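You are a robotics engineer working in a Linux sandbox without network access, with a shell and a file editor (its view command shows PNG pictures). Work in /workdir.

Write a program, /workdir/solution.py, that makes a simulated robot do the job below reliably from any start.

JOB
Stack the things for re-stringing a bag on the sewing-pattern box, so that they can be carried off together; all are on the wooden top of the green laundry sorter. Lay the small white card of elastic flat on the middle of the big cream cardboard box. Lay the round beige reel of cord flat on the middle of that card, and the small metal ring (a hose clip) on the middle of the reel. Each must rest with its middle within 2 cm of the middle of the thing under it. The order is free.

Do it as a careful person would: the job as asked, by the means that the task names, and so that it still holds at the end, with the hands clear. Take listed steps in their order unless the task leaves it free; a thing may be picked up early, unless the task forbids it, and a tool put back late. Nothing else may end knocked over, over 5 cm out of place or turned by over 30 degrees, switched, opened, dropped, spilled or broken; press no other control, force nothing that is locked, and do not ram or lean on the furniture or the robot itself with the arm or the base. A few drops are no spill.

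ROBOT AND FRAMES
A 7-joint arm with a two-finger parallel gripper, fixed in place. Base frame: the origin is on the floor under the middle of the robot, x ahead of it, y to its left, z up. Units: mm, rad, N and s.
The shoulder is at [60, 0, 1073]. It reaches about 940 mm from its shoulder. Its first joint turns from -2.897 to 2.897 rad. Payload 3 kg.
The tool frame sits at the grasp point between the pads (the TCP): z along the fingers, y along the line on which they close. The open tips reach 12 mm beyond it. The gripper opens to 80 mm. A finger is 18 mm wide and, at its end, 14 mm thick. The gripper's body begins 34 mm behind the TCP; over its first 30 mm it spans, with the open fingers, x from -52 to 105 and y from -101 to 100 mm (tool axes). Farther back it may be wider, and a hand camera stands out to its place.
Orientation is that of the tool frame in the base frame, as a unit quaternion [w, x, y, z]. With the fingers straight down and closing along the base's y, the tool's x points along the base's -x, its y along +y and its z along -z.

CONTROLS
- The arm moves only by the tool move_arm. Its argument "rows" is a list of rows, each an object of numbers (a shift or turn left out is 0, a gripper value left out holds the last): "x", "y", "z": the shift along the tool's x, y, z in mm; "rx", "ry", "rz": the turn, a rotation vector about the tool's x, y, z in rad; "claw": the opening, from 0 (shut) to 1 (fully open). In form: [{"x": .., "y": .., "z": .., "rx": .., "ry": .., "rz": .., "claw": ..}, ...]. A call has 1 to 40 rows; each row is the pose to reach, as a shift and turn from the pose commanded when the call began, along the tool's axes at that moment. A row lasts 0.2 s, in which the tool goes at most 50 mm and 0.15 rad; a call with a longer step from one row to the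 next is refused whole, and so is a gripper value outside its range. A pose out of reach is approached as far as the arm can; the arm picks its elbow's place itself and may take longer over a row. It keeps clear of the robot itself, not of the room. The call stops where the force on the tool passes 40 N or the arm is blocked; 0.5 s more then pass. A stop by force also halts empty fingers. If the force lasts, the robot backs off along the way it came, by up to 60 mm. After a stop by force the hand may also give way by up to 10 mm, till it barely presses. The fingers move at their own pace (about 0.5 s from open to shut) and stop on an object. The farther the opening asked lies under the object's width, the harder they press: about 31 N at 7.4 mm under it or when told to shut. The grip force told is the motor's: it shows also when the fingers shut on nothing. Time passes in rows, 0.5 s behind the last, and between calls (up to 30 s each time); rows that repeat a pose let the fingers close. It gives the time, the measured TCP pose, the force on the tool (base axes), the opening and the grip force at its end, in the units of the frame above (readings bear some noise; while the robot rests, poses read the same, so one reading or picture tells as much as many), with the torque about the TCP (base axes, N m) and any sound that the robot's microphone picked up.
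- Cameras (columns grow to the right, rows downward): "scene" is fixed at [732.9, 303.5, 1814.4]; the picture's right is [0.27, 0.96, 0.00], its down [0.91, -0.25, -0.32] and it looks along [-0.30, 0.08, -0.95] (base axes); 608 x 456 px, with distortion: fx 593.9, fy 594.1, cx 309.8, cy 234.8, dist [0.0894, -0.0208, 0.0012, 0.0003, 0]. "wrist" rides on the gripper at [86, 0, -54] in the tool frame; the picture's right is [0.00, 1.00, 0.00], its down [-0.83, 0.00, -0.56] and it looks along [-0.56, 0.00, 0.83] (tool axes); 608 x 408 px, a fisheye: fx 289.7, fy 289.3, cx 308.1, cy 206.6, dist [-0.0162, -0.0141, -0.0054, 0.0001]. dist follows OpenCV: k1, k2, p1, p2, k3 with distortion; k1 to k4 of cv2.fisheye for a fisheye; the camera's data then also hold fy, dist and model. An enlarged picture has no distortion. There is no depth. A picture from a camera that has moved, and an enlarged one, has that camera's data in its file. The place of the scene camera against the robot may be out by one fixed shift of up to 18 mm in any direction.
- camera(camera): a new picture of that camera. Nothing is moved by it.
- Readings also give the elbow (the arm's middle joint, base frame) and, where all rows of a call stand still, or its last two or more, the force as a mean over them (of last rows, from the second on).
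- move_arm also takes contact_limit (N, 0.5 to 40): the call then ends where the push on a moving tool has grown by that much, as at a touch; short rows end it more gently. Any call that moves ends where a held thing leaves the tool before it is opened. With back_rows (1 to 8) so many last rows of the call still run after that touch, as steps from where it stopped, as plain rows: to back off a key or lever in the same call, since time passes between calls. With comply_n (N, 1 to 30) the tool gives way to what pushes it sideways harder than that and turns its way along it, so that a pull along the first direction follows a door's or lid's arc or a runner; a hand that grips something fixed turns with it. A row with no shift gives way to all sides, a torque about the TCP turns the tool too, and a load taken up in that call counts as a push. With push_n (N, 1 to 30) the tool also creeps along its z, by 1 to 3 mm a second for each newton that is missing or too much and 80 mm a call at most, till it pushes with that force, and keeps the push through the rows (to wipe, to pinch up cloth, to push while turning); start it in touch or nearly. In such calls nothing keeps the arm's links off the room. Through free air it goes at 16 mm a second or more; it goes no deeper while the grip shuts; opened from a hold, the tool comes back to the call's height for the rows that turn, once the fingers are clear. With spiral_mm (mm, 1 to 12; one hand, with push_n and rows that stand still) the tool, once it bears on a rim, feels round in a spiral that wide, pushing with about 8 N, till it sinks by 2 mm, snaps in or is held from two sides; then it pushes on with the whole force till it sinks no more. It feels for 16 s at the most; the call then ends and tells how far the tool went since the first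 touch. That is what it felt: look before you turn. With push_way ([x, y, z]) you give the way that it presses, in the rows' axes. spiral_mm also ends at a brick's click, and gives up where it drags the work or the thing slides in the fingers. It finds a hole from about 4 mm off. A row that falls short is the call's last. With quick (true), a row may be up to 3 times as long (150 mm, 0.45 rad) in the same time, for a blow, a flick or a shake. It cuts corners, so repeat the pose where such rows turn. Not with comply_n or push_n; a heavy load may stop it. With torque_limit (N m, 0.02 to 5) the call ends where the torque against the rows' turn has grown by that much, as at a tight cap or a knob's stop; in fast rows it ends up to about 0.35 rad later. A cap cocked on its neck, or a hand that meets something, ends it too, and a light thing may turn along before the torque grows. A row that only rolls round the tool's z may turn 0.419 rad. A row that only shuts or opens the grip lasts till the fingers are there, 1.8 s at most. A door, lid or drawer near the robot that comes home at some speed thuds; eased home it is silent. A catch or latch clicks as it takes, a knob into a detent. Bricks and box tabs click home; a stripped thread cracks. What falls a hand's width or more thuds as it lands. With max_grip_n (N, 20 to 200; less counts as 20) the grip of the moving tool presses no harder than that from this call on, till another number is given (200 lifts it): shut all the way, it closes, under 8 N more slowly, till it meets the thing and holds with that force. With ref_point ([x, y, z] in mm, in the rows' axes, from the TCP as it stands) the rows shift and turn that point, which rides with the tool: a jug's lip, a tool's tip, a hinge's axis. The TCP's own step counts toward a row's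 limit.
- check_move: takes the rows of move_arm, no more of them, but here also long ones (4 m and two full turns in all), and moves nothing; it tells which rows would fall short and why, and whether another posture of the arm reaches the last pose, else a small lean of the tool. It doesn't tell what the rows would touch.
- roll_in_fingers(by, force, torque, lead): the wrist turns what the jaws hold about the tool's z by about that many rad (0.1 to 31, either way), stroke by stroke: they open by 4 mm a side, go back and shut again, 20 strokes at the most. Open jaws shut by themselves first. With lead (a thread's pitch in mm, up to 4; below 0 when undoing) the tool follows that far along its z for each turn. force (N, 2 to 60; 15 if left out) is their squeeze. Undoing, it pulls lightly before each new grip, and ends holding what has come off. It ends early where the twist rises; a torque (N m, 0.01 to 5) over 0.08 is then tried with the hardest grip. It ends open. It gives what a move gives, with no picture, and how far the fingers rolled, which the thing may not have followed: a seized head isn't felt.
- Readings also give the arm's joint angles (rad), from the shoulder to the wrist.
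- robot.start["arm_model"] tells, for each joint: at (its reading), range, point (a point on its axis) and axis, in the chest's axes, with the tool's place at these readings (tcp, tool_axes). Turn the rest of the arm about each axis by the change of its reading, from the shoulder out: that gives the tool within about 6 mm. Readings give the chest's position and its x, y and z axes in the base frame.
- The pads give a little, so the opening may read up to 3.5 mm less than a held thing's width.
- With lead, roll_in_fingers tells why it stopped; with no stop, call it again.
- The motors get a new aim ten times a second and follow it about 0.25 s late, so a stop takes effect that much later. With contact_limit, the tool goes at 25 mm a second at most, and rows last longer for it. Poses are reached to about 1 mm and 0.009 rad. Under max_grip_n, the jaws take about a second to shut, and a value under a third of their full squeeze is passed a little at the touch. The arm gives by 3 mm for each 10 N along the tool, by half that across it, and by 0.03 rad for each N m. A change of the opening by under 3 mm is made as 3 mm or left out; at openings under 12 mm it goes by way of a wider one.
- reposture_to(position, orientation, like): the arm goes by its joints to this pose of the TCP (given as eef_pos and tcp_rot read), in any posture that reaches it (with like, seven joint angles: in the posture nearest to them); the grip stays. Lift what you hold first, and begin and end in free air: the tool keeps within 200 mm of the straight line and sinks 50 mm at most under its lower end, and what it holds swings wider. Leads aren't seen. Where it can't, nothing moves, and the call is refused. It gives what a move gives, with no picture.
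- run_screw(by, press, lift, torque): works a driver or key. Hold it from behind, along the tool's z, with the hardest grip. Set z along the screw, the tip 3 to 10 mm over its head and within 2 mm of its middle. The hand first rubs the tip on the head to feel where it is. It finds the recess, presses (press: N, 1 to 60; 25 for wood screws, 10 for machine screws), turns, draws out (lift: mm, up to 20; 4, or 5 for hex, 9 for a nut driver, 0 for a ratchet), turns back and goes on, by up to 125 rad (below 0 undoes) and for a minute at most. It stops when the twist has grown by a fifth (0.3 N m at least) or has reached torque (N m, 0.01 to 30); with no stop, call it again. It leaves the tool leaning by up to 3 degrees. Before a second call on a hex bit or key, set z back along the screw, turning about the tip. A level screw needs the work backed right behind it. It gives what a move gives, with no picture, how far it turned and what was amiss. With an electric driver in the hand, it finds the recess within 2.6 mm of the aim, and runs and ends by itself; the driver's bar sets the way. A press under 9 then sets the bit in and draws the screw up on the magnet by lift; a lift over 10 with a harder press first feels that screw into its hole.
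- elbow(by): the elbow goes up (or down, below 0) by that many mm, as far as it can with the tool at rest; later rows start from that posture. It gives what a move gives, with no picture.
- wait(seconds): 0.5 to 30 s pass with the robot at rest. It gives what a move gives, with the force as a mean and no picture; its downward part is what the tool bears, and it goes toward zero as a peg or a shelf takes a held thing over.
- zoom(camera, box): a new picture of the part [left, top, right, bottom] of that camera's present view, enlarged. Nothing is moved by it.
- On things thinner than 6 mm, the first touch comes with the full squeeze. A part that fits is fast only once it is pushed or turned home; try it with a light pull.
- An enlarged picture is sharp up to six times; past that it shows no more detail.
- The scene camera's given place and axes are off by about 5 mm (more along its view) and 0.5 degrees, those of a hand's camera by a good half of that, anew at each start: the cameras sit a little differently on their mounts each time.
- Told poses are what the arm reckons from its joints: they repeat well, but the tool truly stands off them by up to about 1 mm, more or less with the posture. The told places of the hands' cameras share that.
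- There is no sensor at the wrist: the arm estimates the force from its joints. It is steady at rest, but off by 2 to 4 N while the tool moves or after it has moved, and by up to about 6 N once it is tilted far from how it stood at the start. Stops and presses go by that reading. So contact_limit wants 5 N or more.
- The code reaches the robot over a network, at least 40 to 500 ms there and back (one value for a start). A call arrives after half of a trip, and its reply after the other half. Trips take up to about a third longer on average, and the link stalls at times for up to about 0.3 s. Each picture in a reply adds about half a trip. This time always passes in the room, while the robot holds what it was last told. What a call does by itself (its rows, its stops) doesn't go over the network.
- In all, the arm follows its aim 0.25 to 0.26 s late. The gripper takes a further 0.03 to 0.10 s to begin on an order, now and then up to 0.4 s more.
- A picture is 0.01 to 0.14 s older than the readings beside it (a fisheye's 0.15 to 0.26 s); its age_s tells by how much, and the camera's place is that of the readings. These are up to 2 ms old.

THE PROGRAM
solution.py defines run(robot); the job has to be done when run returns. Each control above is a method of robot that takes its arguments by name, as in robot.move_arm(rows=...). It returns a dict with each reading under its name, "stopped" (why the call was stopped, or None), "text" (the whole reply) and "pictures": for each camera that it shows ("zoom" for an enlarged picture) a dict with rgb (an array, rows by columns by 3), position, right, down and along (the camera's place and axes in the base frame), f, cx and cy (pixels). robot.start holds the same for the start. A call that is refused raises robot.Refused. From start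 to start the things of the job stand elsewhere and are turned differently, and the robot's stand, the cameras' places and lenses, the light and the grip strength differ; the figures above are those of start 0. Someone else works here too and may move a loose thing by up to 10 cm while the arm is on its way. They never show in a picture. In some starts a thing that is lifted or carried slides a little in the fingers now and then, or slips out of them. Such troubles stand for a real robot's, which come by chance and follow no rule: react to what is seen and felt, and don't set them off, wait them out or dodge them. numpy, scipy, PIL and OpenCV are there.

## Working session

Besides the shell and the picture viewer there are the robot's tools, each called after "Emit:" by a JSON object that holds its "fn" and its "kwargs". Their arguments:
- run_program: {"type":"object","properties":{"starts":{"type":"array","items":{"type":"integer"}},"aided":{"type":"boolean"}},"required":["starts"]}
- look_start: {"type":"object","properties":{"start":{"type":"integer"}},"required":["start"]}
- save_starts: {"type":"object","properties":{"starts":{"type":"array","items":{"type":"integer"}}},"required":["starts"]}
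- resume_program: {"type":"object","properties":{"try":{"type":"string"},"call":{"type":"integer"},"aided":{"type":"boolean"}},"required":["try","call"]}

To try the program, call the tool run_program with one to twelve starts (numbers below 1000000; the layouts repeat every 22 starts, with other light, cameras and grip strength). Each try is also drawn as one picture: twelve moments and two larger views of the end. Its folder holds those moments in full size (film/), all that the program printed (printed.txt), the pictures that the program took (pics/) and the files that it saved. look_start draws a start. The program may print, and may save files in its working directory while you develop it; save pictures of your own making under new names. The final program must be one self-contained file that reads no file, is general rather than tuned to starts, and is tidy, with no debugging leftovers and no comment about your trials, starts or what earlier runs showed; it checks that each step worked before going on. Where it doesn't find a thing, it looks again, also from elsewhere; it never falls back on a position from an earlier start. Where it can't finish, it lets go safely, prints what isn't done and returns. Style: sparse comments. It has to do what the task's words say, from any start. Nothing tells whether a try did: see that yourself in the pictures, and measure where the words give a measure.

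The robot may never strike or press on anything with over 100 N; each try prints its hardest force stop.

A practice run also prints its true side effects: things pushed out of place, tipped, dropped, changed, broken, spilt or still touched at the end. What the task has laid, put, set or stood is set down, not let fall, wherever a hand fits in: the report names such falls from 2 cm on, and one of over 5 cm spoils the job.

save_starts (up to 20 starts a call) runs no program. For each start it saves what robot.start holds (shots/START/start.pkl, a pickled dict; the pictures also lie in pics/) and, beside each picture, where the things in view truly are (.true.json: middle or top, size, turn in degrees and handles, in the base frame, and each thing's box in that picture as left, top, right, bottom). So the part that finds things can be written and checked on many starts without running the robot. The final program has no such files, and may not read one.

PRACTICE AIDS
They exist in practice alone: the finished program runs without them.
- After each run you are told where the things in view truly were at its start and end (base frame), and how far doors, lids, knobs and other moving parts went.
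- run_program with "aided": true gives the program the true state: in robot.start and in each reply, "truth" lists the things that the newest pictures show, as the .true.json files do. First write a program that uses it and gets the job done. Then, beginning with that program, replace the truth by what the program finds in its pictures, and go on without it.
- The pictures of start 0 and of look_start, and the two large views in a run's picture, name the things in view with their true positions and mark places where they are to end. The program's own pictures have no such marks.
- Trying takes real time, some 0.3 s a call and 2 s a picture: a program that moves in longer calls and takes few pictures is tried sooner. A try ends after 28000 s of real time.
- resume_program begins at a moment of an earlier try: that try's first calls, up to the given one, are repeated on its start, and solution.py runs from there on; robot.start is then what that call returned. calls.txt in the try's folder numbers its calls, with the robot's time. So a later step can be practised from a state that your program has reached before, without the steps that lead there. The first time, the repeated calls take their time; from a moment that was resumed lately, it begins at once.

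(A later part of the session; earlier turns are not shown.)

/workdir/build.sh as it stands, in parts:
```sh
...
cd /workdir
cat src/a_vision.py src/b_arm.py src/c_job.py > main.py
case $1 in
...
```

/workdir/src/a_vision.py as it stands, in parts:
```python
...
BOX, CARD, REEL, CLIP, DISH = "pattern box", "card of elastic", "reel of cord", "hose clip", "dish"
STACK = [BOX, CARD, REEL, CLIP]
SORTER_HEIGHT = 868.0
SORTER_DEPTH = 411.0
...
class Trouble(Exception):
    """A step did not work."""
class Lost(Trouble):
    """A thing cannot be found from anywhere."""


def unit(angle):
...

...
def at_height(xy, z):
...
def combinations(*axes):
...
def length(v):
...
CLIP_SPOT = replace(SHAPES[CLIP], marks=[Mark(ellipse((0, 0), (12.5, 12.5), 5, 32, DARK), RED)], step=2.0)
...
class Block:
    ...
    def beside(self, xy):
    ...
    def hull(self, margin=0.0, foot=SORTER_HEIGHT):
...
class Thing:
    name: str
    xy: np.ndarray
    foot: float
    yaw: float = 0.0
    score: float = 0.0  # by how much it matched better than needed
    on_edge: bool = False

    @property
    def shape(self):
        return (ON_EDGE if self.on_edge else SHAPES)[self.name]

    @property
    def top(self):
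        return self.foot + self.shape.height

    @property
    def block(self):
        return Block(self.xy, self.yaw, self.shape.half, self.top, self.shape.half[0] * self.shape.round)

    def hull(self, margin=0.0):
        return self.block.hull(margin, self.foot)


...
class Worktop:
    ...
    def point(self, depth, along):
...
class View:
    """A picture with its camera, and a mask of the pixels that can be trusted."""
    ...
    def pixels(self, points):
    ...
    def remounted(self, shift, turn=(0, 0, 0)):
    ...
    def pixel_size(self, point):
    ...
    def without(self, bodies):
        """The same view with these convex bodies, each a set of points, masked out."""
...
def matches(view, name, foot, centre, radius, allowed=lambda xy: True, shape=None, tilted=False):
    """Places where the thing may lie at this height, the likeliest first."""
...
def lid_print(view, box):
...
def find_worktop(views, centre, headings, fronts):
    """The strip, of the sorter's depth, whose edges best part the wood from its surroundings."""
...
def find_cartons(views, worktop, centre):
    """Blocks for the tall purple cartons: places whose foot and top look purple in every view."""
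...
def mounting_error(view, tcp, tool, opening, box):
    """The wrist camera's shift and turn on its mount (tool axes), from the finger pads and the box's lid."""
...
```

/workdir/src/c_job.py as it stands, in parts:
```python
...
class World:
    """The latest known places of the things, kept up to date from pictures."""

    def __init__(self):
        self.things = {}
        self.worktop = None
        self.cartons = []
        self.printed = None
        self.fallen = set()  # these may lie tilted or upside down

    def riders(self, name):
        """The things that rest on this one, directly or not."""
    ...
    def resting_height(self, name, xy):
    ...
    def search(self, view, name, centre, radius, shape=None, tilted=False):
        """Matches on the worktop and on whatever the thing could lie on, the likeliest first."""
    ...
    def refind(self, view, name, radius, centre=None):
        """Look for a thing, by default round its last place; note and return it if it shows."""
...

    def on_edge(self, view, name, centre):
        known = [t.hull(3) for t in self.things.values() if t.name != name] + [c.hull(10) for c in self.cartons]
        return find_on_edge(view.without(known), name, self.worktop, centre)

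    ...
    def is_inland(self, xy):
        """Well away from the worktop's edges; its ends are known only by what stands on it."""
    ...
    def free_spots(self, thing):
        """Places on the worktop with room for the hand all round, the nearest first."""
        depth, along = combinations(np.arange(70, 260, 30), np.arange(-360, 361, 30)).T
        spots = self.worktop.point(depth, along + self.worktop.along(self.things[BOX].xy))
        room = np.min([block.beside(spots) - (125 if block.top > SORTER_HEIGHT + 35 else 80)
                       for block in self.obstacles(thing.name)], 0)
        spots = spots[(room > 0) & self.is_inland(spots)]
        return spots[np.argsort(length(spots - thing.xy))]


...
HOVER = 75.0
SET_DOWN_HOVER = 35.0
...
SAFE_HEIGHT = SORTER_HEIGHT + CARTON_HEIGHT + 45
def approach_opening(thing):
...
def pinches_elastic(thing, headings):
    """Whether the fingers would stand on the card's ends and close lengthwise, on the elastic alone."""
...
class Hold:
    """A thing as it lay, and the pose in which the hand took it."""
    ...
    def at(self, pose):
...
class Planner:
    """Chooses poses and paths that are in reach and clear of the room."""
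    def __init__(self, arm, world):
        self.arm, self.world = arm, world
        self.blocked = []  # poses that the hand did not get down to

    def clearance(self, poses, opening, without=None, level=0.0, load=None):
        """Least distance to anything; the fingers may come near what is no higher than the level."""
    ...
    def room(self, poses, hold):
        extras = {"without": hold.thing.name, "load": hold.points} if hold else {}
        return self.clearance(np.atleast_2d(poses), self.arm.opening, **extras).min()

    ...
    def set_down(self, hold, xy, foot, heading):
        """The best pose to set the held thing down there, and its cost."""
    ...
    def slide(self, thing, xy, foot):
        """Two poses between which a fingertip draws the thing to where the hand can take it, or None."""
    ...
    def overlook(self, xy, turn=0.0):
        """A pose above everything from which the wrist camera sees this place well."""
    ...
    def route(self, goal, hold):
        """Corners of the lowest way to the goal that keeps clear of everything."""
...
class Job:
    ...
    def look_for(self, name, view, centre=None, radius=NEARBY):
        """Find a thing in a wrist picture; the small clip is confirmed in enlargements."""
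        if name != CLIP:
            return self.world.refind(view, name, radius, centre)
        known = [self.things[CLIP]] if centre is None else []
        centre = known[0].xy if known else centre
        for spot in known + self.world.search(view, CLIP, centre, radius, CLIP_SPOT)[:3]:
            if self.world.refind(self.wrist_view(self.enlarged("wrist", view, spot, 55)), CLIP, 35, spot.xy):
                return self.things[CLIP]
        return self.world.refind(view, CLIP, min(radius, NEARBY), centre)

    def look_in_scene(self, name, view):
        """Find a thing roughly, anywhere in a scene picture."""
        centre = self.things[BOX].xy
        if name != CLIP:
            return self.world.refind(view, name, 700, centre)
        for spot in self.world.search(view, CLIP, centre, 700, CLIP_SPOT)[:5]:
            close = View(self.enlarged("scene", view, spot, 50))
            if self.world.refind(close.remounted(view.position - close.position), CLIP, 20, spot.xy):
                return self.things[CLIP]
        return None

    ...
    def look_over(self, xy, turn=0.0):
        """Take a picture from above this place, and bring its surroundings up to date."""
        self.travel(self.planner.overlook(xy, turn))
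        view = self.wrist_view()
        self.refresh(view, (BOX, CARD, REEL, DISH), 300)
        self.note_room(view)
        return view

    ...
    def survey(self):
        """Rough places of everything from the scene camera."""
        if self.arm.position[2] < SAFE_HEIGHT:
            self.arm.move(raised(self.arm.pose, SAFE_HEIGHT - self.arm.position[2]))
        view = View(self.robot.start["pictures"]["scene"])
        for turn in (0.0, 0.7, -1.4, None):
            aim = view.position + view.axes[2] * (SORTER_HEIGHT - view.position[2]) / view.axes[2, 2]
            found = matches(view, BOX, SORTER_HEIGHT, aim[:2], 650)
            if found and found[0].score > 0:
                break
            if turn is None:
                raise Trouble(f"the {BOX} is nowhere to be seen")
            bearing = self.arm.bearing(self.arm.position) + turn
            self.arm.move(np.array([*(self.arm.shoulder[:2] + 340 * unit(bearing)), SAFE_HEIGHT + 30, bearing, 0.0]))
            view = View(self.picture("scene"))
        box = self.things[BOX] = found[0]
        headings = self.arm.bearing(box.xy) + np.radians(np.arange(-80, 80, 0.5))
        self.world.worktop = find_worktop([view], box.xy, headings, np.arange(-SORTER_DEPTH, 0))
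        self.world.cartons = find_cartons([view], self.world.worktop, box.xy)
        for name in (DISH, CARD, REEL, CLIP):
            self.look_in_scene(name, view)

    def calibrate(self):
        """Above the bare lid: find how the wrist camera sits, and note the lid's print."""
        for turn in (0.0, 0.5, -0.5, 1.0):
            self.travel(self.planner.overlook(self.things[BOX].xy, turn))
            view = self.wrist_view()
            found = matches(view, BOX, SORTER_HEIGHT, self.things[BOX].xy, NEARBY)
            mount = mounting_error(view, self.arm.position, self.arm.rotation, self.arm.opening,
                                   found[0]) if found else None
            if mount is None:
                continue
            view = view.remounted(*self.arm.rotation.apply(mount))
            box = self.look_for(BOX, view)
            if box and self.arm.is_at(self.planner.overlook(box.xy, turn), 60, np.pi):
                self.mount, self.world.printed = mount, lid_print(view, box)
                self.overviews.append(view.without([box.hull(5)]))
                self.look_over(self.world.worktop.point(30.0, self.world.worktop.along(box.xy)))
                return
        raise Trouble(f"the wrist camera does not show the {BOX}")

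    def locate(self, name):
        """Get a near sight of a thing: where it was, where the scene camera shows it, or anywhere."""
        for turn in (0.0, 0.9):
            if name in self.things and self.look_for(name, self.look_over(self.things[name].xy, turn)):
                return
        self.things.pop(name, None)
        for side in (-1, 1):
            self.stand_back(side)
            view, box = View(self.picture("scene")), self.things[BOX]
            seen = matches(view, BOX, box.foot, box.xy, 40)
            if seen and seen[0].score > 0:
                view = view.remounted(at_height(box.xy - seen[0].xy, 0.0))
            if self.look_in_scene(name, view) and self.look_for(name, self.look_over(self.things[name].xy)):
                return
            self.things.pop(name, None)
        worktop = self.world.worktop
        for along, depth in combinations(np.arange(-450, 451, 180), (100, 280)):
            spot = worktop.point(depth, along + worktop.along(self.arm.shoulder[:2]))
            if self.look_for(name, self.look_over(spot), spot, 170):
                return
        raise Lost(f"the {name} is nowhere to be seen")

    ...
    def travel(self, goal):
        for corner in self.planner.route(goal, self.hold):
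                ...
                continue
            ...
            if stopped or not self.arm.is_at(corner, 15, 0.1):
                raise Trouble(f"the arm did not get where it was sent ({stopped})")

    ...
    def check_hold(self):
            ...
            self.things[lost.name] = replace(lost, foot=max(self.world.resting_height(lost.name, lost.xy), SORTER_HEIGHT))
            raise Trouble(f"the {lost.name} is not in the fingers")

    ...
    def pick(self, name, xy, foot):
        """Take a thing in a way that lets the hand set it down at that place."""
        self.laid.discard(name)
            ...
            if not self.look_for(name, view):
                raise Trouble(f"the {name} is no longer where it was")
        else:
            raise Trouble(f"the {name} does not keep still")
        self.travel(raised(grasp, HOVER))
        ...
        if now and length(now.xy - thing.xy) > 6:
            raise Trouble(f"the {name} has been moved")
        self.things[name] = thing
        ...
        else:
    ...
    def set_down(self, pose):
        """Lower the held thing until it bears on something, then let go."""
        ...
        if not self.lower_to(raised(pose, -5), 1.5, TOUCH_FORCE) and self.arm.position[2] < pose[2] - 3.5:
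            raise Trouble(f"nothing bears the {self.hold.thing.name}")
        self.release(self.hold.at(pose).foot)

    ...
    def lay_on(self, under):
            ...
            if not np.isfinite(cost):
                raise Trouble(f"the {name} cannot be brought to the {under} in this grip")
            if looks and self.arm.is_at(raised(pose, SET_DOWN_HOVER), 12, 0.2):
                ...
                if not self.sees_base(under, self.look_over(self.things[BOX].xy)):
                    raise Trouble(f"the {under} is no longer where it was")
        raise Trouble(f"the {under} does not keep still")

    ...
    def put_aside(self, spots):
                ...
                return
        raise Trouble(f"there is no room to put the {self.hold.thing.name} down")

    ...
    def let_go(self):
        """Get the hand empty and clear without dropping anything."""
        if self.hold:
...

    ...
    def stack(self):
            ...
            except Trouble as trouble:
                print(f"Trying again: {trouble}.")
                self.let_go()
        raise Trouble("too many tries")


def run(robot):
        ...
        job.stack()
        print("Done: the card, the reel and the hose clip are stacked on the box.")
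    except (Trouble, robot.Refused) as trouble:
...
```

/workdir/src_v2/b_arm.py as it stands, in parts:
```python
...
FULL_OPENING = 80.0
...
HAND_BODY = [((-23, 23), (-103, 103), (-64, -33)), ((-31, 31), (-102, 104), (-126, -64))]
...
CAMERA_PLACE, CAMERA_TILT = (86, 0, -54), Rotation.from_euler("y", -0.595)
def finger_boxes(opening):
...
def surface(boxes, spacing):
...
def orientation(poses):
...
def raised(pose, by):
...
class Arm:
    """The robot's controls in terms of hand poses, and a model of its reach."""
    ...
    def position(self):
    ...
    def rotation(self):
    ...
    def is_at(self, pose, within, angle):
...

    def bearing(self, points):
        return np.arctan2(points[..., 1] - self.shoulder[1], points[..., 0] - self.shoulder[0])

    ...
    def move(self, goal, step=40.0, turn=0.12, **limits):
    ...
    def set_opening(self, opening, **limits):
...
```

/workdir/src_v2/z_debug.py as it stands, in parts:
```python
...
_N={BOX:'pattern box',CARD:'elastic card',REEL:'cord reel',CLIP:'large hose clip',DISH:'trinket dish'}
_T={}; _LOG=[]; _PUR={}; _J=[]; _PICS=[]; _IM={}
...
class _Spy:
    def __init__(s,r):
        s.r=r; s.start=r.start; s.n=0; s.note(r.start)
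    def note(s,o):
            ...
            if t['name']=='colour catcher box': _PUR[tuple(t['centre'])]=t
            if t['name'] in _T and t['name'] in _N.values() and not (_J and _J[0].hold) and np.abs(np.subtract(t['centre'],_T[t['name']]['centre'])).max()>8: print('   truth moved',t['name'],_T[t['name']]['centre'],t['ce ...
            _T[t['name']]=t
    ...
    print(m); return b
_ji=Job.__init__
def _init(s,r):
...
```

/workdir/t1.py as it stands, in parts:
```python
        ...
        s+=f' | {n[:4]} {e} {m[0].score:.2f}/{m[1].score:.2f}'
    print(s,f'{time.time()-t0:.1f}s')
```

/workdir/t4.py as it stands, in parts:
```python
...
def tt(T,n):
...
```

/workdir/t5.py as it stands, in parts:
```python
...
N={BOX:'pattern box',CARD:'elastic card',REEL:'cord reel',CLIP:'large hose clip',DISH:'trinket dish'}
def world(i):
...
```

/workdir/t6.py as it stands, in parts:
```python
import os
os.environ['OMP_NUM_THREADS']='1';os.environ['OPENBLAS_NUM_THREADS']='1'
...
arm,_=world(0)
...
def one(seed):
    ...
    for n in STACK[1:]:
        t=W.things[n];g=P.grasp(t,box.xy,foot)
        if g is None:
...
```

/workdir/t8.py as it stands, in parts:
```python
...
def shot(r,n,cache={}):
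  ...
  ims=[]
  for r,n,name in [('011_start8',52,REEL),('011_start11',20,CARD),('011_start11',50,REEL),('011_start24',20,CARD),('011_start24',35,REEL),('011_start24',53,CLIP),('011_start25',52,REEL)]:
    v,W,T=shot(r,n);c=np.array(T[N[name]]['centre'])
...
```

```bash
cd /workdir && head -304 src/c_job.py > src/c_plan.py && sed -i -e :a -e '/^\n*$/{$d;N;ba' -e '}' src/c_plan.py && rm src/c_job.py && cat > src/d_job.py <<'E'


# ---------------------------------------------------------------- the job

NEARBY = 130.0  # how far round its last place a thing is first looked for
WELL_CENTRED, CENTRED = 11.0, 16.0
GRIP_FORCE = {CARD: 20.0, REEL: 30.0, CLIP: 25.0}
TOUCH_FORCE, BUMP_FORCE, JAM_FORCE = 6.0, 10.0, 15.0
MOST_STEPS = 20


class Job:
    def __init__(self, robot):
        self.robot = robot
        self.arm = Arm(robot)
        self.world = World()
        self.planner = Planner(self.arm, self.world)
        self.things = self.world.things
        self.mount = np.zeros((2, 3))
        self.overviews = []
        self.hold = None
        self.laid = 0  # how many things lie in the stack on the box

    # Looking

    def picture(self, camera):
        return self.robot.camera(camera=camera)["pictures"][camera]

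    def enlarged(self, camera, view, thing, radius):
        middle = at_height(thing.xy, thing.top)
        size = np.array(view.open.shape[::-1])
        half = np.clip(radius / view.pixel_size(middle), size[0] / 12, size[1] / 3)
        centre = np.clip(view.pixels(middle), half, size - half)
        box = [int(v) for v in (*(centre - half), *(centre + half))]
        return self.robot.zoom(camera=camera, box=box)["pictures"]["zoom"]

    def wrist_view(self, picture=None):
        tool = self.arm.rotation
        parts = [surface([[(a - 3, b + 3) for a, b in box]], 20) for box in finger_boxes(self.arm.opening) + HAND_BODY]
        if self.hold:
            parts.append(self.hold.points(4))
        view = View(picture or self.picture("wrist")).remounted(*tool.apply(self.mount))
        return view.without([tool.apply(part) + self.arm.position for part in parts])

    def look_for(self, name, view, centre=None, radius=NEARBY):
        """Find a thing in a wrist picture; the small clip is confirmed in enlargements."""
        if name != CLIP:
            return self.world.refind(view, name, radius, centre)
        known = [self.things[CLIP]] if centre is None else []
        centre = known[0].xy if known else centre
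        for spot in itertools.chain(known, self.world.clip_spots(view, centre, radius)):
            if self.world.refind(self.wrist_view(self.enlarged("wrist", view, spot, 55)), CLIP, 35, spot.xy):
                return self.things[CLIP]
        return None

    def look_in_scene(self, name, view):
        """Find a thing roughly, anywhere in a scene picture."""
        centre = self.things[BOX].xy
        if name != CLIP:
            return self.world.refind(view, name, 700, centre)
        for spot in self.world.search(view, CLIP, centre, 700, CLIP_SPOT)[:8]:
            if self.world.refind(View(self.enlarged("scene", view, spot, 50)), CLIP, 20, spot.xy):
                return self.things[CLIP]
        return None

    def stand_back(self, bearing):
        """A pose that leaves the scene camera a free view."""
        return np.array([*(self.arm.shoulder[:2] + 340 * unit(bearing)), SAFE_HEIGHT + 30, bearing, 0.0])

    def look_over(self, xy, turn=0.0):
        """Take a picture from above this place, and bring its surroundings up to date."""
        self.travel(self.planner.overlook(xy, turn))
        view = self.wrist_view()
        self.refresh(view, (BOX, CARD, REEL, DISH), 300)
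        self.note_room(view)
        return view

    def refresh(self, view, names, within):
        for name in names:
            if name in self.things and length(self.things[name].xy - self.arm.position[:2]) < within:
                self.look_for(name, view)

    def note_room(self, view):
        self.overviews.append(view.without([thing.hull(5) for thing in self.things.values()]))
        worktop = self.world.worktop
        centre = worktop.point(SORTER_DEPTH / 2, worktop.along(self.arm.position[:2]))
        self.world.worktop = find_worktop(self.overviews[:12], centre,
                                          worktop.heading + np.radians(np.arange(-1.2, 1.3, 0.2)),
                                          np.arange(-30, 30) - SORTER_DEPTH / 2) or worktop
        self.world.cartons = find_cartons(self.overviews[-6:], self.world.worktop, centre)

    def survey(self):
        """Rough places of everything from the scene camera."""
        if self.arm.position[2] < SAFE_HEIGHT:
            self.rise(SAFE_HEIGHT - self.arm.position[2])
        view = View(self.robot.start["pictures"]["scene"])
        aim = view.position + view.axes[2] * (SORTER_HEIGHT - view.position[2]) / view.axes[2, 2]
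        for side in (0, -1, 1):
            if side:
                self.arm.move(self.stand_back(self.arm.bearing(aim) + 0.8 * side))
                view = View(self.picture("scene"))
            found = matches(view, BOX, SORTER_HEIGHT, aim[:2], 650)
            if found and found[0].score > 0:
                break
        else:
            raise Lost(f"the {BOX} is nowhere to be seen")
        box = self.things[BOX] = found[0]
        headings = self.arm.bearing(box.xy) + np.radians(np.arange(-80, 80, 0.5))
        self.world.worktop = find_worktop([view], box.xy, headings, np.arange(-SORTER_DEPTH, 0))
        if self.world.worktop is None:
            raise Lost("the edges of the sorter's top do not show")
        self.world.cartons = find_cartons([view], self.world.worktop, box.xy)
        for name in (DISH, CARD, REEL, CLIP):
            self.look_in_scene(name, view.without([thing.hull() for thing in self.things.values()]))

    def calibrate(self):
        """Above the bare lid: find how the wrist camera sits, and note the lid's print."""
        for turn in (0.0, 0.5, -0.5, 1.0, -1.0):
            self.travel(self.planner.overlook(self.things[BOX].xy, turn))
            view = self.wrist_view()
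            found = matches(view, BOX, SORTER_HEIGHT, self.things[BOX].xy, NEARBY)
            if not found:
                continue
            mount = mounting_error(view, self.arm.position, self.arm.rotation, self.arm.opening, found[0])
            if mount is None:
                continue
            view = view.remounted(*self.arm.rotation.apply(mount))
            box = self.look_for(BOX, view)
            if box and self.arm.is_at(self.planner.overlook(box.xy, turn), 60, np.pi):
                self.mount, self.world.printed = mount, lid_print(view, box)
                self.overviews.append(view.without([box.hull(5)]))
                self.look_over(self.world.worktop.point(30.0, self.world.worktop.along(box.xy)))
                return
        raise Lost(f"the wrist camera does not show the {BOX}")

    def inspect(self, name, xy, turn=0.0, radius=NEARBY):
        """Look for a thing from above this place."""
        view = self.look_over(xy, turn)
        expected = name in self.things and length(self.things[name].xy - xy) < 30
        if self.look_for(name, view, None if expected else xy, radius):
            return True
        lump = name in self.world.fallen and self.world.on_edge(view, name, xy)
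        if not lump:
            return False
        bearing = self.arm.bearing(lump.xy)
        turn = np.copysign(1.7, bearing - self.world.worktop.heading)
        view = self.look_over(lump.xy + CAMERA_PLACE[0] * unit(bearing + turn), turn)
        thing = self.look_for(name, view, lump.xy, 40) or self.world.on_edge(view, name, lump.xy)
        if thing:
            self.things[name] = thing
        return bool(thing)

    def locate(self, name):
        """Get a near sight of a thing: where it was, where the scene camera shows it, or anywhere."""
        for turn in (0.0, 1.2, -1.2):
            if name in self.things and self.inspect(name, self.things[name].xy, turn):
                return
        worktop = self.world.worktop
        for side in (-1, 1):
            self.travel(self.stand_back(worktop.heading + 0.6 * side))
            if self.look_in_scene(name, View(self.picture("scene"))) and self.inspect(name, self.things[name].xy):
                return
        if name != BOX:
            self.world.fallen.add(name)
        for along, depth in combinations(np.arange(-450, 451, 180), (100, 280)):
            if self.inspect(name, worktop.point(depth, along + worktop.along(self.arm.shoulder[:2])), radius=170):
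                return
        raise Lost(f"the {name} is nowhere to be seen")

    # Moving

    def travel(self, goal):
        for corner in self.planner.route(goal, self.hold):
            if self.arm.is_at(corner, 2.5, 0.02):
                continue
            step = np.clip(self.planner.room(corner, self.hold), 10, 30 if self.hold else 40)
            stopped = self.arm.move(corner, step)
            self.check_hold()
            if stopped or not self.arm.is_at(corner, 15, 0.1):
                raise Trouble(f"the arm did not get where it was sent ({stopped})")

    def lower_to(self, pose, step, force):
        """Go down to the pose; True if a touch, near it or felt twice at the same height, ended that."""
        for _ in range(6):
            before = self.arm.position[2]
            stopped = self.arm.move(pose, step, contact_limit=force)
            self.check_hold()
            if not stopped:
                return False
            if before - self.arm.position[2] < 2 or self.arm.position[2] - pose[2] < 7:
                break
        return True

    def come_down(self, pose, step, force, goal, overshoot=0.0):
        """Lower the empty hand on its way to the goal, and remember the goal if something is in the way."""
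        self.lower_to(raised(pose, -overshoot), step, force)
        if self.arm.position[2] > pose[2] + 3:
            self.planner.blocked.append(goal)
            raise Trouble("the hand met something on its way down")

    def rise(self, by):
        self.arm.move(raised(self.arm.pose, by), 12)
        self.check_hold()

    def check_hold(self):
        if self.hold and not self.arm.grips(2 * self.hold.thing.shape.half[0]):
            lost, self.hold = self.hold.at(self.arm.pose), None
            foot = max(self.world.resting_height(lost.name, lost.xy), SORTER_HEIGHT)
            self.things[lost.name] = replace(lost, foot=foot, on_edge=False)
            self.world.fallen.add(lost.name)
            raise Trouble(f"the {lost.name} is not in the fingers")

    # Handling

    def hover(self, name, plan):
        """Hover over the first of the poses planned for a thing, planning anew as it is seen from nearer."""
        for looks in range(6):
            poses = plan(self.things[name])
            if poses[0] is None:
                raise Trouble(f"the hand does not fit at the {name}")
            settled = looks and self.arm.is_at(raised(poses[0], HOVER), 15, 0.2)
            self.travel(raised(poses[0], HOVER))
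            if settled:
                return poses
            view = self.wrist_view()
            self.refresh(view, [BOX], 260)
            if not self.things[name].on_edge and not self.look_for(name, view):
                raise Trouble(f"the {name} is no longer where it was")
        raise Trouble(f"the {name} does not keep still")

    def check_unmoved(self, thing):
        now = None if thing.on_edge else self.world.refind(self.wrist_view(), thing.name, NEARBY)
        if now and length(now.xy - thing.xy) > 6:
            raise Trouble(f"the {thing.name} has been moved")

    def pick(self, name, xy, foot):
        """Take a thing in a way that lets the hand set it down at that place."""
        self.arm.set_opening(approach_opening(self.things[name]))
        grasp = self.hover(name, lambda thing: self.planner.grasp(thing, xy, foot))[0]
        thing = self.things[name]
        self.come_down(raised(grasp, min(thing.shape.height, 38) + 6), 5, BUMP_FORCE, grasp)
        self.check_unmoved(thing)
        if pinches_elastic(thing, grasp[3]):
            self.come_down(grasp, 1.5, TOUCH_FORCE, grasp, overshoot=4)
        else:
            self.come_down(grasp, 3, TOUCH_FORCE, grasp)
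        self.arm.set_opening(0, max_grip_n=GRIP_FORCE[name])
        self.hold = Hold(thing, self.arm.pose)
        del self.things[name]
        self.check_hold()
        self.rise(25)

    def slide_free(self, name, xy, foot):
        """Draw a thing out of a narrow place with one fingertip."""
        thing = self.things[name]
        plan = self.planner.slide(thing, xy, foot)
        if plan is None:
            raise Lost(f"the hand cannot get at the {name}")
        start, end = plan
        self.arm.set_opening(FULL_OPENING)
        self.travel(raised(start, HOVER))
        self.come_down(raised(start, 12), 5, BUMP_FORCE, start)
        self.check_unmoved(thing)
        self.come_down(start, 1.5, TOUCH_FORCE, start, overshoot=5)
        start[2] = end[2] = self.arm.position[2] - 2
        self.arm.move(start)
        self.arm.move(end, 4, contact_limit=JAM_FORCE)
        self.things[name] = replace(thing, xy=thing.xy + self.arm.position[:2] - start[:2])
        self.rise(SET_DOWN_HOVER)

    def touch_down(self, pose):
        """Lower the held thing until it bears on something."""
        give = 15 if self.hold.thing.on_edge else 6
        self.travel(raised(pose, 16))
        if not self.lower_to(raised(pose, -give), 1.5, TOUCH_FORCE) and self.arm.position[2] < pose[2] - give + 1.5:
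            raise Trouble(f"nothing bears the {self.hold.thing.name}")

    def release(self, foot):
        thing, self.hold = self.hold.at(self.arm.pose), None
        self.things[thing.name] = replace(thing, foot=foot, on_edge=False)
        self.arm.set_opening(approach_opening(thing))
        self.rise(SET_DOWN_HOVER)

    def sees_base(self, name, view):
        """Whether the top of the stack shows in this picture."""
        if not self.look_for(BOX, view) or not (name == BOX or self.look_for(name, view)):
            return False
        if name != BOX and not self.is_centred(name, CENTRED):
            raise Trouble(f"the {name} has been moved")
        return True

    def lay_on(self, under):
        name, looked_from_above = self.hold.thing.name, False
        for looks in range(8):
            target = self.things[under]
            pose, cost = self.planner.set_down(self.hold, target.xy, target.top, self.arm.pose[3])
            if not np.isfinite(cost):
                raise Trouble(f"the {name} cannot be brought to the {under} in this grip")
            if looks and self.arm.is_at(raised(pose, SET_DOWN_HOVER), 12, 0.2):
                self.touch_down(pose)
                if not self.sees_base(under, self.wrist_view()) or length(self.things[under].xy - target.xy) < 8:
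                    self.release(target.top)
                    self.laid += 1
                    return
                self.rise(SET_DOWN_HOVER)
                continue
            self.travel(raised(pose, SET_DOWN_HOVER))
            if not self.sees_base(under, self.wrist_view()) and not looked_from_above:
                looked_from_above = True
                if not self.sees_base(under, self.look_over(self.things[BOX].xy)):
                    raise Trouble(f"the {under} is no longer where it was")
        raise Trouble(f"the {under} does not keep still")

    def put_aside(self, spots):
        for xy in spots:
            pose, cost = self.planner.set_down(self.hold, xy, SORTER_HEIGHT, self.arm.pose[3])
            if np.isfinite(cost):
                self.travel(raised(pose, SET_DOWN_HOVER))
                self.touch_down(pose)
                self.release(SORTER_HEIGHT)
                return
        raise Trouble(f"there is no room to put the {self.hold.thing.name} down")

    def move_aside(self, name):
        """Lay a thing flat on a free part of the worktop."""
        spots = self.world.free_spots(self.things[name])[:18:3]
        for xy in spots:
            if self.planner.grasp(self.things[name], xy, SORTER_HEIGHT)[0] is not None:
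                self.pick(name, xy, SORTER_HEIGHT)
                self.put_aside([xy])
                return
        self.slide_free(name, spots[0], SORTER_HEIGHT)

    def let_go(self):
        """Get the hand empty and clear without dropping anything."""
        try:
            if self.hold:
                self.rise(20)
                self.put_aside(self.world.free_spots(self.hold.thing))
        except Trouble as trouble:
            print(f"Could not put it aside: {trouble}.")
        if self.hold:
            pose = self.arm.pose
            self.arm.move(raised(pose, SORTER_HEIGHT - self.hold.at(pose).foot - 3), 3, contact_limit=BUMP_FORCE)
            self.release(self.hold.at(self.arm.pose).foot)
        self.rise(np.clip(SAFE_HEIGHT - self.arm.position[2], 0, 40))

    # Stacking

    def is_centred(self, name, within):
        thing, under = self.things[name], self.things[STACK[STACK.index(name) - 1]]
        return abs(thing.foot - under.top) < 2 and length(thing.xy - under.xy) < within

    def check_stack(self):
        """Look at the stack, and count as laid only what lies well in it."""
        unseen = STACK[:self.laid + 1]
        for turn in (0.0, 0.8, -0.8):
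            self.travel(self.planner.overlook(self.things[BOX].xy, turn))
            view = self.wrist_view()
            if self.look_for(BOX, view):
                unseen = [name for name in unseen if name != BOX and not self.look_for(name, view)]
            if not unseen:
                break
        self.note_room(view)
        if BOX in unseen:
            self.locate(BOX)
            raise Trouble(f"the {BOX} was not where it had been")
        for level, name in enumerate(STACK[1:self.laid + 1]):
            covered = level + 1 < self.laid
            if (name in unseen and not covered) or not self.is_centred(name, CENTRED if covered else WELL_CENTRED):
                print(f"The {name} does not lie well on the {STACK[level]}.")
                self.world.fallen.update(unseen)
                self.laid = level
                return

    def advance(self):
        """Lay the next thing on the stack, or first deal with what hinders that."""
        under, name, *later = STACK[self.laid:]
        in_the_way = [t for t in self.world.riders(name) + self.world.riders(BOX) if t.name in later]
        if in_the_way:
            name = max(in_the_way, key=lambda t: t.foot).name
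        self.locate(name)
        if any(carton.beside(self.things[name].xy) < 150 for carton in self.world.cartons):
            self.look_over(self.things[name].xy - 110 * unit(self.world.worktop.heading))
        thing, base = self.things[name], self.things[under]
        if in_the_way or thing.on_edge:
            self.move_aside(name)
        elif self.planner.grasp(thing, base.xy, base.top)[0] is None:
            self.slide_free(name, base.xy, base.top)
        else:
            self.pick(name, base.xy, base.top)
            self.lay_on(under)

    def stack(self):
        self.survey()
        self.calibrate()
        for _ in range(MOST_STEPS):
            try:
                if self.laid:
                    self.check_stack()
                if self.laid == len(STACK) - 1:
                    return
                self.advance()
            except Lost:
                raise
            except Trouble as trouble:
                print(f"Trying again: {trouble}.")
                self.let_go()
        raise Trouble("too many tries")


def run(robot):
    job = Job(robot)
    try:
        job.stack()
        print("Done: the card, the reel and the hose clip are stacked on the box.")
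    except (Trouble, robot.Refused) as trouble:
        job.let_go()
        print(f"Not done: {trouble}. Not known to be stacked: {', '.join(STACK[min(job.laid + 1, 3):])}.")
E
python3 - <<'E'
def rep(a,b):
    global s
    assert s.count(a)==1,(s.count(a),a)
    s=s.replace(a,b)
p='/workdir/src/d_job.py';s=open(p).read()
a=s.index('    def hover(');b=s.index('    def check_unmoved')
s=s[:a]+'''    def hover(self, name, xy, foot):
        """Bring the hand over the pose in which to take a thing, choosing it anew from nearer; returns it."""
        for looks in range(6):
            grasp = self.planner.grasp(self.things[name], xy, foot)[0]
            if grasp is None:
                raise Trouble(f"the hand does not fit round the {name}")
            settled = looks and self.arm.is_at(raised(grasp, HOVER), 15, 0.2)
            self.travel(raised(grasp, HOVER))
            if settled or self.things[name].on_edge:
                return grasp
            view = self.wrist_view()
            self.refresh(view, [BOX], 260)
            if not self.look_for(name, view):
                self.planner.shunned.append(grasp)
                raise Trouble(f"the {name} does not show where it was")
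        raise Trouble(f"the {name} does not keep still")

'''+s[b:]
rep("self.hover(name, lambda thing: self.planner.grasp(thing, xy, foot))[0]","self.hover(name, xy, foot)")
s=s.replace('planner.blocked','planner.shunned')
open(p,'w').write(s)
p='/workdir/src/c_plan.py';s=open(p).read()
rep("self.blocked = []  # poses that the hand did not get down to","self.shunned = []  # poses that have been tried in vain")
s=s.replace('self.blocked','self.shunned')
rep('''    @property
    def points(self):
        return orientation(self.grasp).inv().apply(self.at(self.grasp).hull() - self.grasp[:3])''','''    def points(self, margin=0.0):
        return orientation(self.grasp).inv().apply(self.at(self.grasp).hull(margin) - self.grasp[:3])''')
rep('''        extras = {"without": hold.thing.name, "load": hold.points} if hold else {}
        return self.clearance(np.atleast_2d(poses), self.arm.opening, **extras).min()''','''        return self.clearance(np.atleast_2d(poses), self.arm.opening, load=hold.points() if hold else None).min()''')
rep('''    def on_edge(self''','''    def clip_spots(self, view, centre, radius):
        yield from self.search(view, CLIP, centre, radius, CLIP_SPOT)[:3]
        yield from self.search(view, CLIP, centre, min(radius, NEARBY))[:3]

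    def on_edge(self''')
rep('''        """Places on the worktop with room for the hand all round, the nearest first."""''','''        """Places to put a thing down, the roomy and near ones first."""''')
rep('''        spots = spots[(room > 0) & self.is_inland(spots)]
        return spots[np.argsort(length(spots - thing.xy))]''','''        merit = 10 * np.minimum(room, 0) - length(spots - thing.xy) + 1e4 * self.is_inland(spots)
        return spots[np.argsort(-merit)[:20]]''')
open(p,'w').write(s)
p='/workdir/src/b_arm.py';s=open(p).read()
rep('''    def bearing(self''','''    def grips(self, width):
        return abs(self.opening - width) < 9 and self.reading["gripper_force"] > 3

    def bearing(self''')
open(p,'w').write(s)
p='/workdir/src/a_vision.py';s=open(p).read()
rep('"""A thing cannot be found from anywhere."""','"""A thing cannot be found or got at, so that trying again is of no use."""')
open(p,'w').write(s)
p='/workdir/src/z_debug.py';s=open(p).read()
rep("s.r=r; s.start","s.r=r; s.Refused=r.Refused; s.start")
rep("and not (_J and _J[0].hold) and","and not (_J and _J[0].hold and _N[_J[0].hold.thing.name]==t['name']) and")
rep("_ji=Job.__init__","""_oe=World.on_edge
def _on_edge(s,view,name,centre):
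    r=_oe(s,view,name,centre); t=_T.get(_N[name]); print('lump',view.lens.get('file'),name[:4],r and (r.xy,round(np.degrees(r.yaw))),t and (t['centre'],t['yaw'],t['tilt'])); return r
World.on_edge=_on_edge
_sf=Job.slide_free
def _slide(s,name,*a):
    print('slide',name,s.things[name].xy); _sf(s,name,*a); print('slid to',s.things[name].xy)
Job.slide_free=_slide
_ji=Job.__init__""")
open(p,'w').write(s)
E
sed -i 's/src\/c_job.py/src\/c_plan.py src\/d_job.py/' build.sh; ./build.sh dev
sed -i 's/g=P.grasp(t,box.xy,foot)$/g=P.grasp(t,box.xy,foot)[0]/' t5.py t6.py; sed -i 's/alt=any.*/t0=time.time();alt=P.slide(t,box.xy,foot)/; s/^import os$/import os,time/; s/ | boxdepth.*")/ {time.time()-t0:.0f}s {alt and (deg(alt[0])[3:],turned((alt[1]-alt[0])[:2],-w.heading))}")/' t6.py
cat > t9.py <<'E'
from t8 import *
import time
for r,n,name in [('011_start8',52,REEL),('011_start11',20,CARD),('011_start11',50,REEL),('011_start24',20,CARD),('011_start24',35,REEL),('011_start24',53,CLIP),('011_start25',52,REEL),
  ('010_start6',36,REEL),('010_start6',66,REEL),('010_start6',83,CLIP),('010_start10',30,CARD),('010_start10',47,REEL),('010_start10',66,CLIP),('010_start23',20,CARD),('010_start23',56,CLIP),('011_start8',20,CARD),('011_start8',37,REEL),('011_start8',69,CLIP),('011_start8',86,CLIP),('011_start11',35,REEL),('011_start25',20,CARD),('011_start25',35,CARD),('011_start25',69,CLIP)]:
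    v,W,T=shot(r,n);t=T[N[name]];c=np.array(t['centre']);W.fallen.add(name);W.things.pop(name)
    for k in STACK[1:STACK.index(name)]: W.things[k]=tt(T,k)
    t0=time.time();l=W.on_edge(v,name,c[:2]+30)
    sp=[int(length(s.xy-c[:2])) for s in W.clip_spots(v,c[:2]+30,130)] if name==CLIP else ''
    f=W.refind(v,name,130,c[:2]+30)
    print(r,n,name[:4],c[2],'tilt',t['tilt'],'| found',f and (f.xy-c[:2],int(f.foot),round(f.score,2)),'| lump',l and (l.xy-c[:2],round(np.degrees(l.yaw)),t['yaw']),sp,f'{time.time()-t0:.1f}s')
E
python3 t9.py | sed 's/array//g'
```

```text
011_start8 52 reel 900.0 tilt 90 | found None | lump (([2.27, 3.94]), 32, 31.0)  1.1s
011_start11 20 card 906.0 tilt 63 | found None | lump None  1.7s
011_start11 50 reel 902.0 tilt 75 | found None | lump (([-9.11, -3.08]), 144, 176.0)  1.6s
011_start24 20 card 906.0 tilt 49 | found None | lump (([-16.44,   7.75]), 159, 50.0)  1.2s
011_start24 35 reel 900.0 tilt 90 | found None | lump (([-7.44,  4.5 ]), 68, -115.0)  1.5s
011_start24 53 hose 881.0 tilt 90 | found None | lump (([-2.36, -5.24]), 2, 27.0) [160, 104, 141, 117, 111, 102] 0.8s
011_start25 52 reel 900.0 tilt 90 | found None | lump (([-2., -1.]), 135, 141.0)  1.5s
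010_start6 36 reel 878.0 tilt 180 | found (([-1.42, -2.28]), 868, 0.3) | lump (([-5.23, -5.02]), 49, 149.0)  0.3s
010_start6 66 reel 948.0 tilt 0 | found (([-2.09, -0.47]), 938, 0.24) | lump None  0.2s
010_start6 83 hose 942.0 tilt 0 | found (([-1.58, -0.9 ]), 938, 0.25) | lump None [5, 30, 99, 1, 116, 59] 0.7s
010_start10 30 card 943.0 tilt 0 | found (([ 0.24, -0.42]), 938, 0.3) | lump None  1.5s
010_start10 47 reel 948.0 tilt 0 | found (([-0.21,  0.18]), 938, 0.31) | lump None  0.2s
010_start10 66 hose 942.0 tilt 0 | found (([-0.67, -0.02]), 938, 0.29) | lump None [46, 51, 85, 0, 45, 78] 0.8s
010_start23 20 card 943.0 tilt 0 | found (([-0.43, -1.18]), 938, 0.25) | lump (([ 47.15, -14.82]), 51, 45.0)  1.3s
010_start23 56 hose 952.0 tilt 0 | found (([-0.88, -0.21]), 948, 0.14) | lump None [1, 31, 93, 0, 24, 112] 1.1s
011_start8 20 card 943.0 tilt 0 | found (([-0.95, -0.49]), 938, 0.01) | lump (([ 33.54, -16.44]), 124, 45.0)  1.6s
011_start8 37 reel 878.0 tilt 180 | found (([-0.11, -1.79]), 868, 0.33) | lump (([-3., -7.]), 172, 111.0)  0.3s
011_start8 69 hose 872.0 tilt 0 | found (([-1.82, -0.76]), 868, 0.27) | lump (([2.49, 4.52]), 120, 150.0) [0, 103, 14, 1, 68, 72] 0.7s
011_start8 86 hose 942.0 tilt 0 | found (([-1.54, -0.04]), 938, 0.27) | lump None [2, 117, 91, 1, 23, 32] 0.7s
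011_start11 35 reel 878.0 tilt 180 | found (([-0.57, -1.62]), 868, 0.31) | lump (([-3.32, -5.05]), 54, 81.0)  0.4s
011_start25 20 card 873.0 tilt 180 | found (([-0.33, -1.92]), 868, 0.21) | lump (([-4.8 , -7.96]), 82, -97.0)  1.7s
011_start25 35 card 943.0 tilt 180 | found (([-0.7, -2.2]), 938, 0.24) | lump None  1.2s
011_start25 69 hose 872.0 tilt 180 | found (([-0.65, -1.  ]), 868, 0.04) | lump (([ 6.36, -1.09]), 94, 81.0) [1, 111, 109, 1, 84, 80] 1.1s
```

```bash
cd /workdir && time python3 t6.py 200 | sed 's/array//g'
```

```text
1 reel aside depth 364 r 805 carton 308 box 111 7s (([45., 30.]), ([-30.,  52.]))
9 hose aside depth 339 r 779 carton 155 box 77 7s (([-35.,  -5.]), ([-52., -30.]))
15 hose aside depth 325 r 864 carton 223 box 95 2s (([225., -25.]), ([ -0., 100.]))
27 card aside depth 351 r 742 carton 299 box 83 14s (([55., 25.]), ([-50. ,  86.6]))
28 reel aside depth 370 r 867 carton 80 box 204 3s (([-25.,  30.]), ([-100.,   -0.]))
35 card aside depth 325 r 742 carton 96 box 155 6s (([25., 15.]), ([-26.,  15.]))
36 hose aside depth 352 r 826 carton 60 box 292 2s (([-35.,  30.]), ([-52.,  30.]))
37 hose aside depth 293 r 704 carton 72 box 104 8s (([195., -20.]), ([-0., 60.]))
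44 hose aside depth 136 r 691 carton 69 box 59 10s (([-45., -20.]), ([-52., -30.]))
53 card aside depth 301 r 854 carton 624 box 100 2s (([225., -25.]), ([-26.,  15.]))
57 reel aside depth 366 r 756 carton 290 box 118 10s (([45., 25.]), ([-50. ,  86.6]))
61 reel aside depth 259 r 731 carton 78 box 83 13s (([-55., -10.]), ([-100.,   -0.]))
64 hose aside depth 333 r 832 carton 67 box 125 2s (([35., 15.]), ([-0., 30.]))
68 card aside depth 367 r 831 carton 96 box 164 5s (([-75., -15.]), ([-86.6,  50. ]))
80 hose NONE depth 273 r 872 carton 564 box 65 0s None
81 hose NONE depth 347 r 773 carton 59 box 80 2s None
84 reel NONE depth 352 r 849 carton 128 box 87 3s None
97 hose aside depth 369 r 763 carton 339 box 93 6s (([45., 30.]), ([-50. ,  86.6]))
102 reel aside depth 372 r 839 carton 82 box 308 4s (([45., 25.]), ([-30.,  52.]))
106 reel aside depth 342 r 836 carton 104 box 121 3s (([145., -20.]), ([-30.,   0.]))
109 reel aside depth 340 r 853 carton 452 box 90 4s (([245., -25.]), ([-30.,  52.]))
122 card aside depth 312 r 855 carton 113 box 75 2s (([225., -25.]), ([-0., 60.]))
134 hose aside depth 351 r 853 carton 349 box 110 3s (([205., -25.]), ([  -0., -150.]))
143 reel aside depth 251 r 813 carton 495 box 89 4s (([125., -10.]), ([-26.,  15.]))
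178 reel aside depth 360 r 850 carton 236 box 81 4s (([55., 30.]), ([  0., -60.]))
191 hose NONE depth 356 r 745 carton 208 box 84 4s None
4 of 200 aside 22
real	2m59.916s
user	5m14.705s
sys	0m29.525s
```

Emit:
{"fn": "run_program", "kwargs": {"starts": [5,6,7,9], "aided": true}}

```text
start 5: the program ran to its end; ended at 134 s after 73 calls; force stops 0; side effects: none; picture: runs/012_start5/film.png
truly, at the start (base frame, mm): elastic card middle [728.0, 288.0, 873.0], turned 45.0 degrees; pattern box middle [587.0, 660.0, 903.0], turned 40.0 degrees; cord reel middle [481.0, 455.0, 878.0], turned 96.0 degrees; large hose clip middle [636.0, 487.0, 872.0], turned 27.0 degrees
truly, at the end (base frame, mm): elastic card middle [586.0, 659.0, 943.0], turned 45.0 degrees; pattern box middle [587.0, 660.0, 903.0], turned 40.0 degrees; cord reel middle [587.0, 660.0, 958.0], turned 95.0 degrees; large hose clip middle [589.0, 663.0, 972.0], turned -11.0 degrees; coin middle [329.0, 726.0, 877.0], turned 155.0 degrees; door key middle [308.0, 732.0, 880.0], turned 105.0 degrees; trinket dish middle [308.0, 732.0, 880.0], turned 75.0 degrees; coin middle [291.0, 716.0, 877.0], turned 75.0 degrees; coin middle [296.0, 752.0, 879.0], turned 114.0 degrees; colour catcher box middle [836.0, 327.0, 948.0], turned -45.0 degrees; colour catcher box middle [877.0, 366.0, 948.0], turned -43.0 degrees
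truly, parts that move: sorter middle drawer slides from 0 (shut) to 257 (open) mm: 0 at the start, 0 to 0 on the way, 0 at the end; sorter left drawer slides from 0 (shut) to 257 (open) mm: 0 at the start, 0 to 0 on the way, 0 at the end; sorter right drawer slides from 0 (shut) to 257 (open) mm: 0 at the start, 0 to 0 on the way, 0 at the end
Done: the card, the reel and the hose clip are stacked on the box.

start 6: the program ran to its end; ended at 141 s after 73 calls; force stops 0; side effects: none; picture: runs/012_start6/film.png
truly, at the start (base frame, mm): elastic card middle [722.0, 356.0, 873.0], turned 45.0 degrees; pattern box middle [492.0, 482.0, 903.0], turned 140.0 degrees; cord reel middle [331.0, 426.0, 878.0], turned 130.0 degrees; large hose clip middle [617.0, 194.0, 872.0], turned 39.0 degrees; coin middle [282.0, 609.0, 877.0], turned 155.0 degrees; coin middle [244.0, 598.0, 877.0], turned 75.0 degrees; door key middle [261.0, 615.0, 880.0], turned 105.0 degrees; trinket dish middle [261.0, 614.0, 880.0], turned 75.0 degrees; coin middle [249.0, 634.0, 879.0], turned 114.0 degrees; sorter left drawer middle [284.0, 600.0, 751.0], slid to 0.0 (shut 0.0, open 257.0)
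truly, at the end (base frame, mm): elastic card middle [493.0, 483.0, 943.0], turned 55.0 degrees; pattern box middle [492.0, 482.0, 903.0], turned 139.0 degrees; cord reel middle [494.0, 483.0, 958.0], turned 129.0 degrees; large hose clip middle [494.0, 482.0, 972.0], turned 38.0 degrees; coin middle [282.0, 609.0, 877.0], turned 155.0 degrees; door key middle [261.0, 615.0, 880.0], turned 105.0 degrees; trinket dish middle [261.0, 614.0, 880.0], turned 75.0 degrees; coin middle [244.0, 598.0, 877.0], turned 75.0 degrees; coin middle [249.0, 634.0, 879.0], turned 114.0 degrees; sorter middle drawer middle [548.0, 336.0, 751.0], slid to 0.0 (shut 0.0, open 257.0); sorter left drawer middle [284.0, 600.0, 751.0], slid to 0.0 (shut 0.0, open 257.0); colour catcher box middle [800.0, 221.0, 948.0], turned -45.0 degrees; colour catcher box middle [842.0, 260.0, 948.0], turned -43.0 degrees
truly, parts that move: sorter left drawer slides from 0 (shut) to 257 (open) mm: 0 at the start, 0 to 0 on the way, 0 at the end; sorter middle drawer slides from 0 (shut) to 257 (open) mm: 0 at the start, 0 to 0 on the way, 0 at the end; sorter right drawer slides from 0 (shut) to 257 (open) mm: 0 at the start, 0 to 0 on the way, 0 at the end
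Done: the card, the reel and the hose clip are stacked on the box.

start 7: the program ran to its end; ended at 559 s after 221 calls; force stops 0; side effects: none; picture: runs/012_start7/film.png
truly, at the start (base frame, mm): elastic card middle [398.0, 505.0, 873.0], turned 45.0 degrees; pattern box middle [516.0, 631.0, 903.0], turned 145.0 degrees; cord reel middle [369.0, 750.0, 878.0], turned 169.0 degrees; large hose clip middle [681.0, 498.0, 872.0], turned -108.0 degrees; colour catcher box middle [765.0, 327.0, 948.0], turned -45.0 degrees; colour catcher box middle [859.0, 239.0, 948.0], turned -42.0 degrees
truly, at the end (base frame, mm): elastic card middle [364.0, 580.0, 873.0], turned 44.0 degrees; pattern box middle [516.0, 631.0, 903.0], turned 145.0 degrees; cord reel middle [369.0, 750.0, 878.0], turned 169.0 degrees; large hose clip middle [681.0, 498.0, 872.0], turned -108.0 degrees; coin middle [227.0, 807.0, 877.0], turned 155.0 degrees; sorter left drawer middle [248.0, 706.0, 751.0], slid to 0.0 (shut 0.0, open 257.0); coin middle [189.0, 796.0, 877.0], turned 75.0 degrees; door key middle [206.0, 813.0, 880.0], turned 105.0 degrees; trinket dish middle [206.0, 812.0, 880.0], turned 75.0 degrees; sorter middle drawer middle [513.0, 442.0, 751.0], slid to 0.0 (shut 0.0, open 257.0); coin middle [194.0, 832.0, 879.0], turned 114.0 degrees
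truly, parts that move: sorter middle drawer slides from 0 (shut) to 257 (open) mm: 0 at the start, 0 to 0 on the way, 0 at the end; sorter left drawer slides from 0 (shut) to 257 (open) mm: 0 at the start, 0 to 0 on the way, 0 at the end
Trying again: the card of elastic has been moved.
Trying again: the card of elastic has been moved.
Trying again: the card of elastic has been moved.
Trying again: the card of elastic has been moved.
Trying again: the card of elastic has been moved.
Trying again: the card of elastic has been moved.
Trying again: the card of elastic has been moved.
Trying again: the card of elastic has been moved.
Trying again: the card of elastic has been moved.
Trying again: the card of elastic has been moved.
Trying again: the card of elastic has been moved.
Trying again: the card of elastic has been moved.
Trying again: the card of elastic has been moved.
Trying again: the card of elastic has been moved.
Trying again: the card of elastic has been moved.
Trying again: the card of elastic has been moved.
Trying again: the card of elastic has been moved.
Trying again: the card of elastic has been moved.
Trying again: the card of elastic has been moved.
Trying again: the card of elastic has been moved.
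Not done: too many tries. Not known to be stacked: card of elastic, reel of cord, hose clip.

start 9: the program ran to its end; ended at 240 s after 104 calls; force stops 0; side effects: none; picture: runs/012_start9/film.png
truly, at the start (base frame, mm): elastic card middle [516.0, 241.0, 873.0], turned 45.0 degrees; pattern box middle [374.0, 522.0, 903.0], turned 148.0 degrees; cord reel middle [417.0, 793.0, 878.0], turned -115.0 degrees; large hose clip middle [603.0, 602.0, 872.0], turned -163.0 degrees; colour catcher box middle [730.0, 292.0, 948.0], turned -45.0 degrees
truly, at the end (base frame, mm): elastic card middle [375.0, 523.0, 943.0], turned 55.0 degrees; pattern box middle [374.0, 523.0, 903.0], turned 148.0 degrees; cord reel middle [376.0, 523.0, 958.0], turned -100.0 degrees; large hose clip middle [377.0, 522.0, 972.0], turned -153.0 degrees; coin middle [288.0, 755.0, 877.0], turned 155.0 degrees; coin middle [249.0, 745.0, 877.0], turned 75.0 degrees; door key middle [266.0, 761.0, 880.0], turned 105.0 degrees; trinket dish middle [266.0, 761.0, 880.0], turned 75.0 degrees; coin middle [255.0, 781.0, 879.0], turned 114.0 degrees; colour catcher box middle [730.0, 292.0, 948.0], turned -45.0 degrees
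truly, parts that move: sorter middle drawer slides from 0 (shut) to 257 (open) mm: 0 at the start, 0 to 0 on the way, 0 at the end; sorter left drawer slides from 0 (shut) to 257 (open) mm: 0 at the start, 0 to 0 on the way, 0 at the end; sorter right drawer slides from 0 (shut) to 257 (open) mm: 0 at the start, 0 to 0 on the way, 0 at the end
Trying again: the reel of cord has been moved.
Done: the card, the reel and the hose clip are stacked on the box.
```

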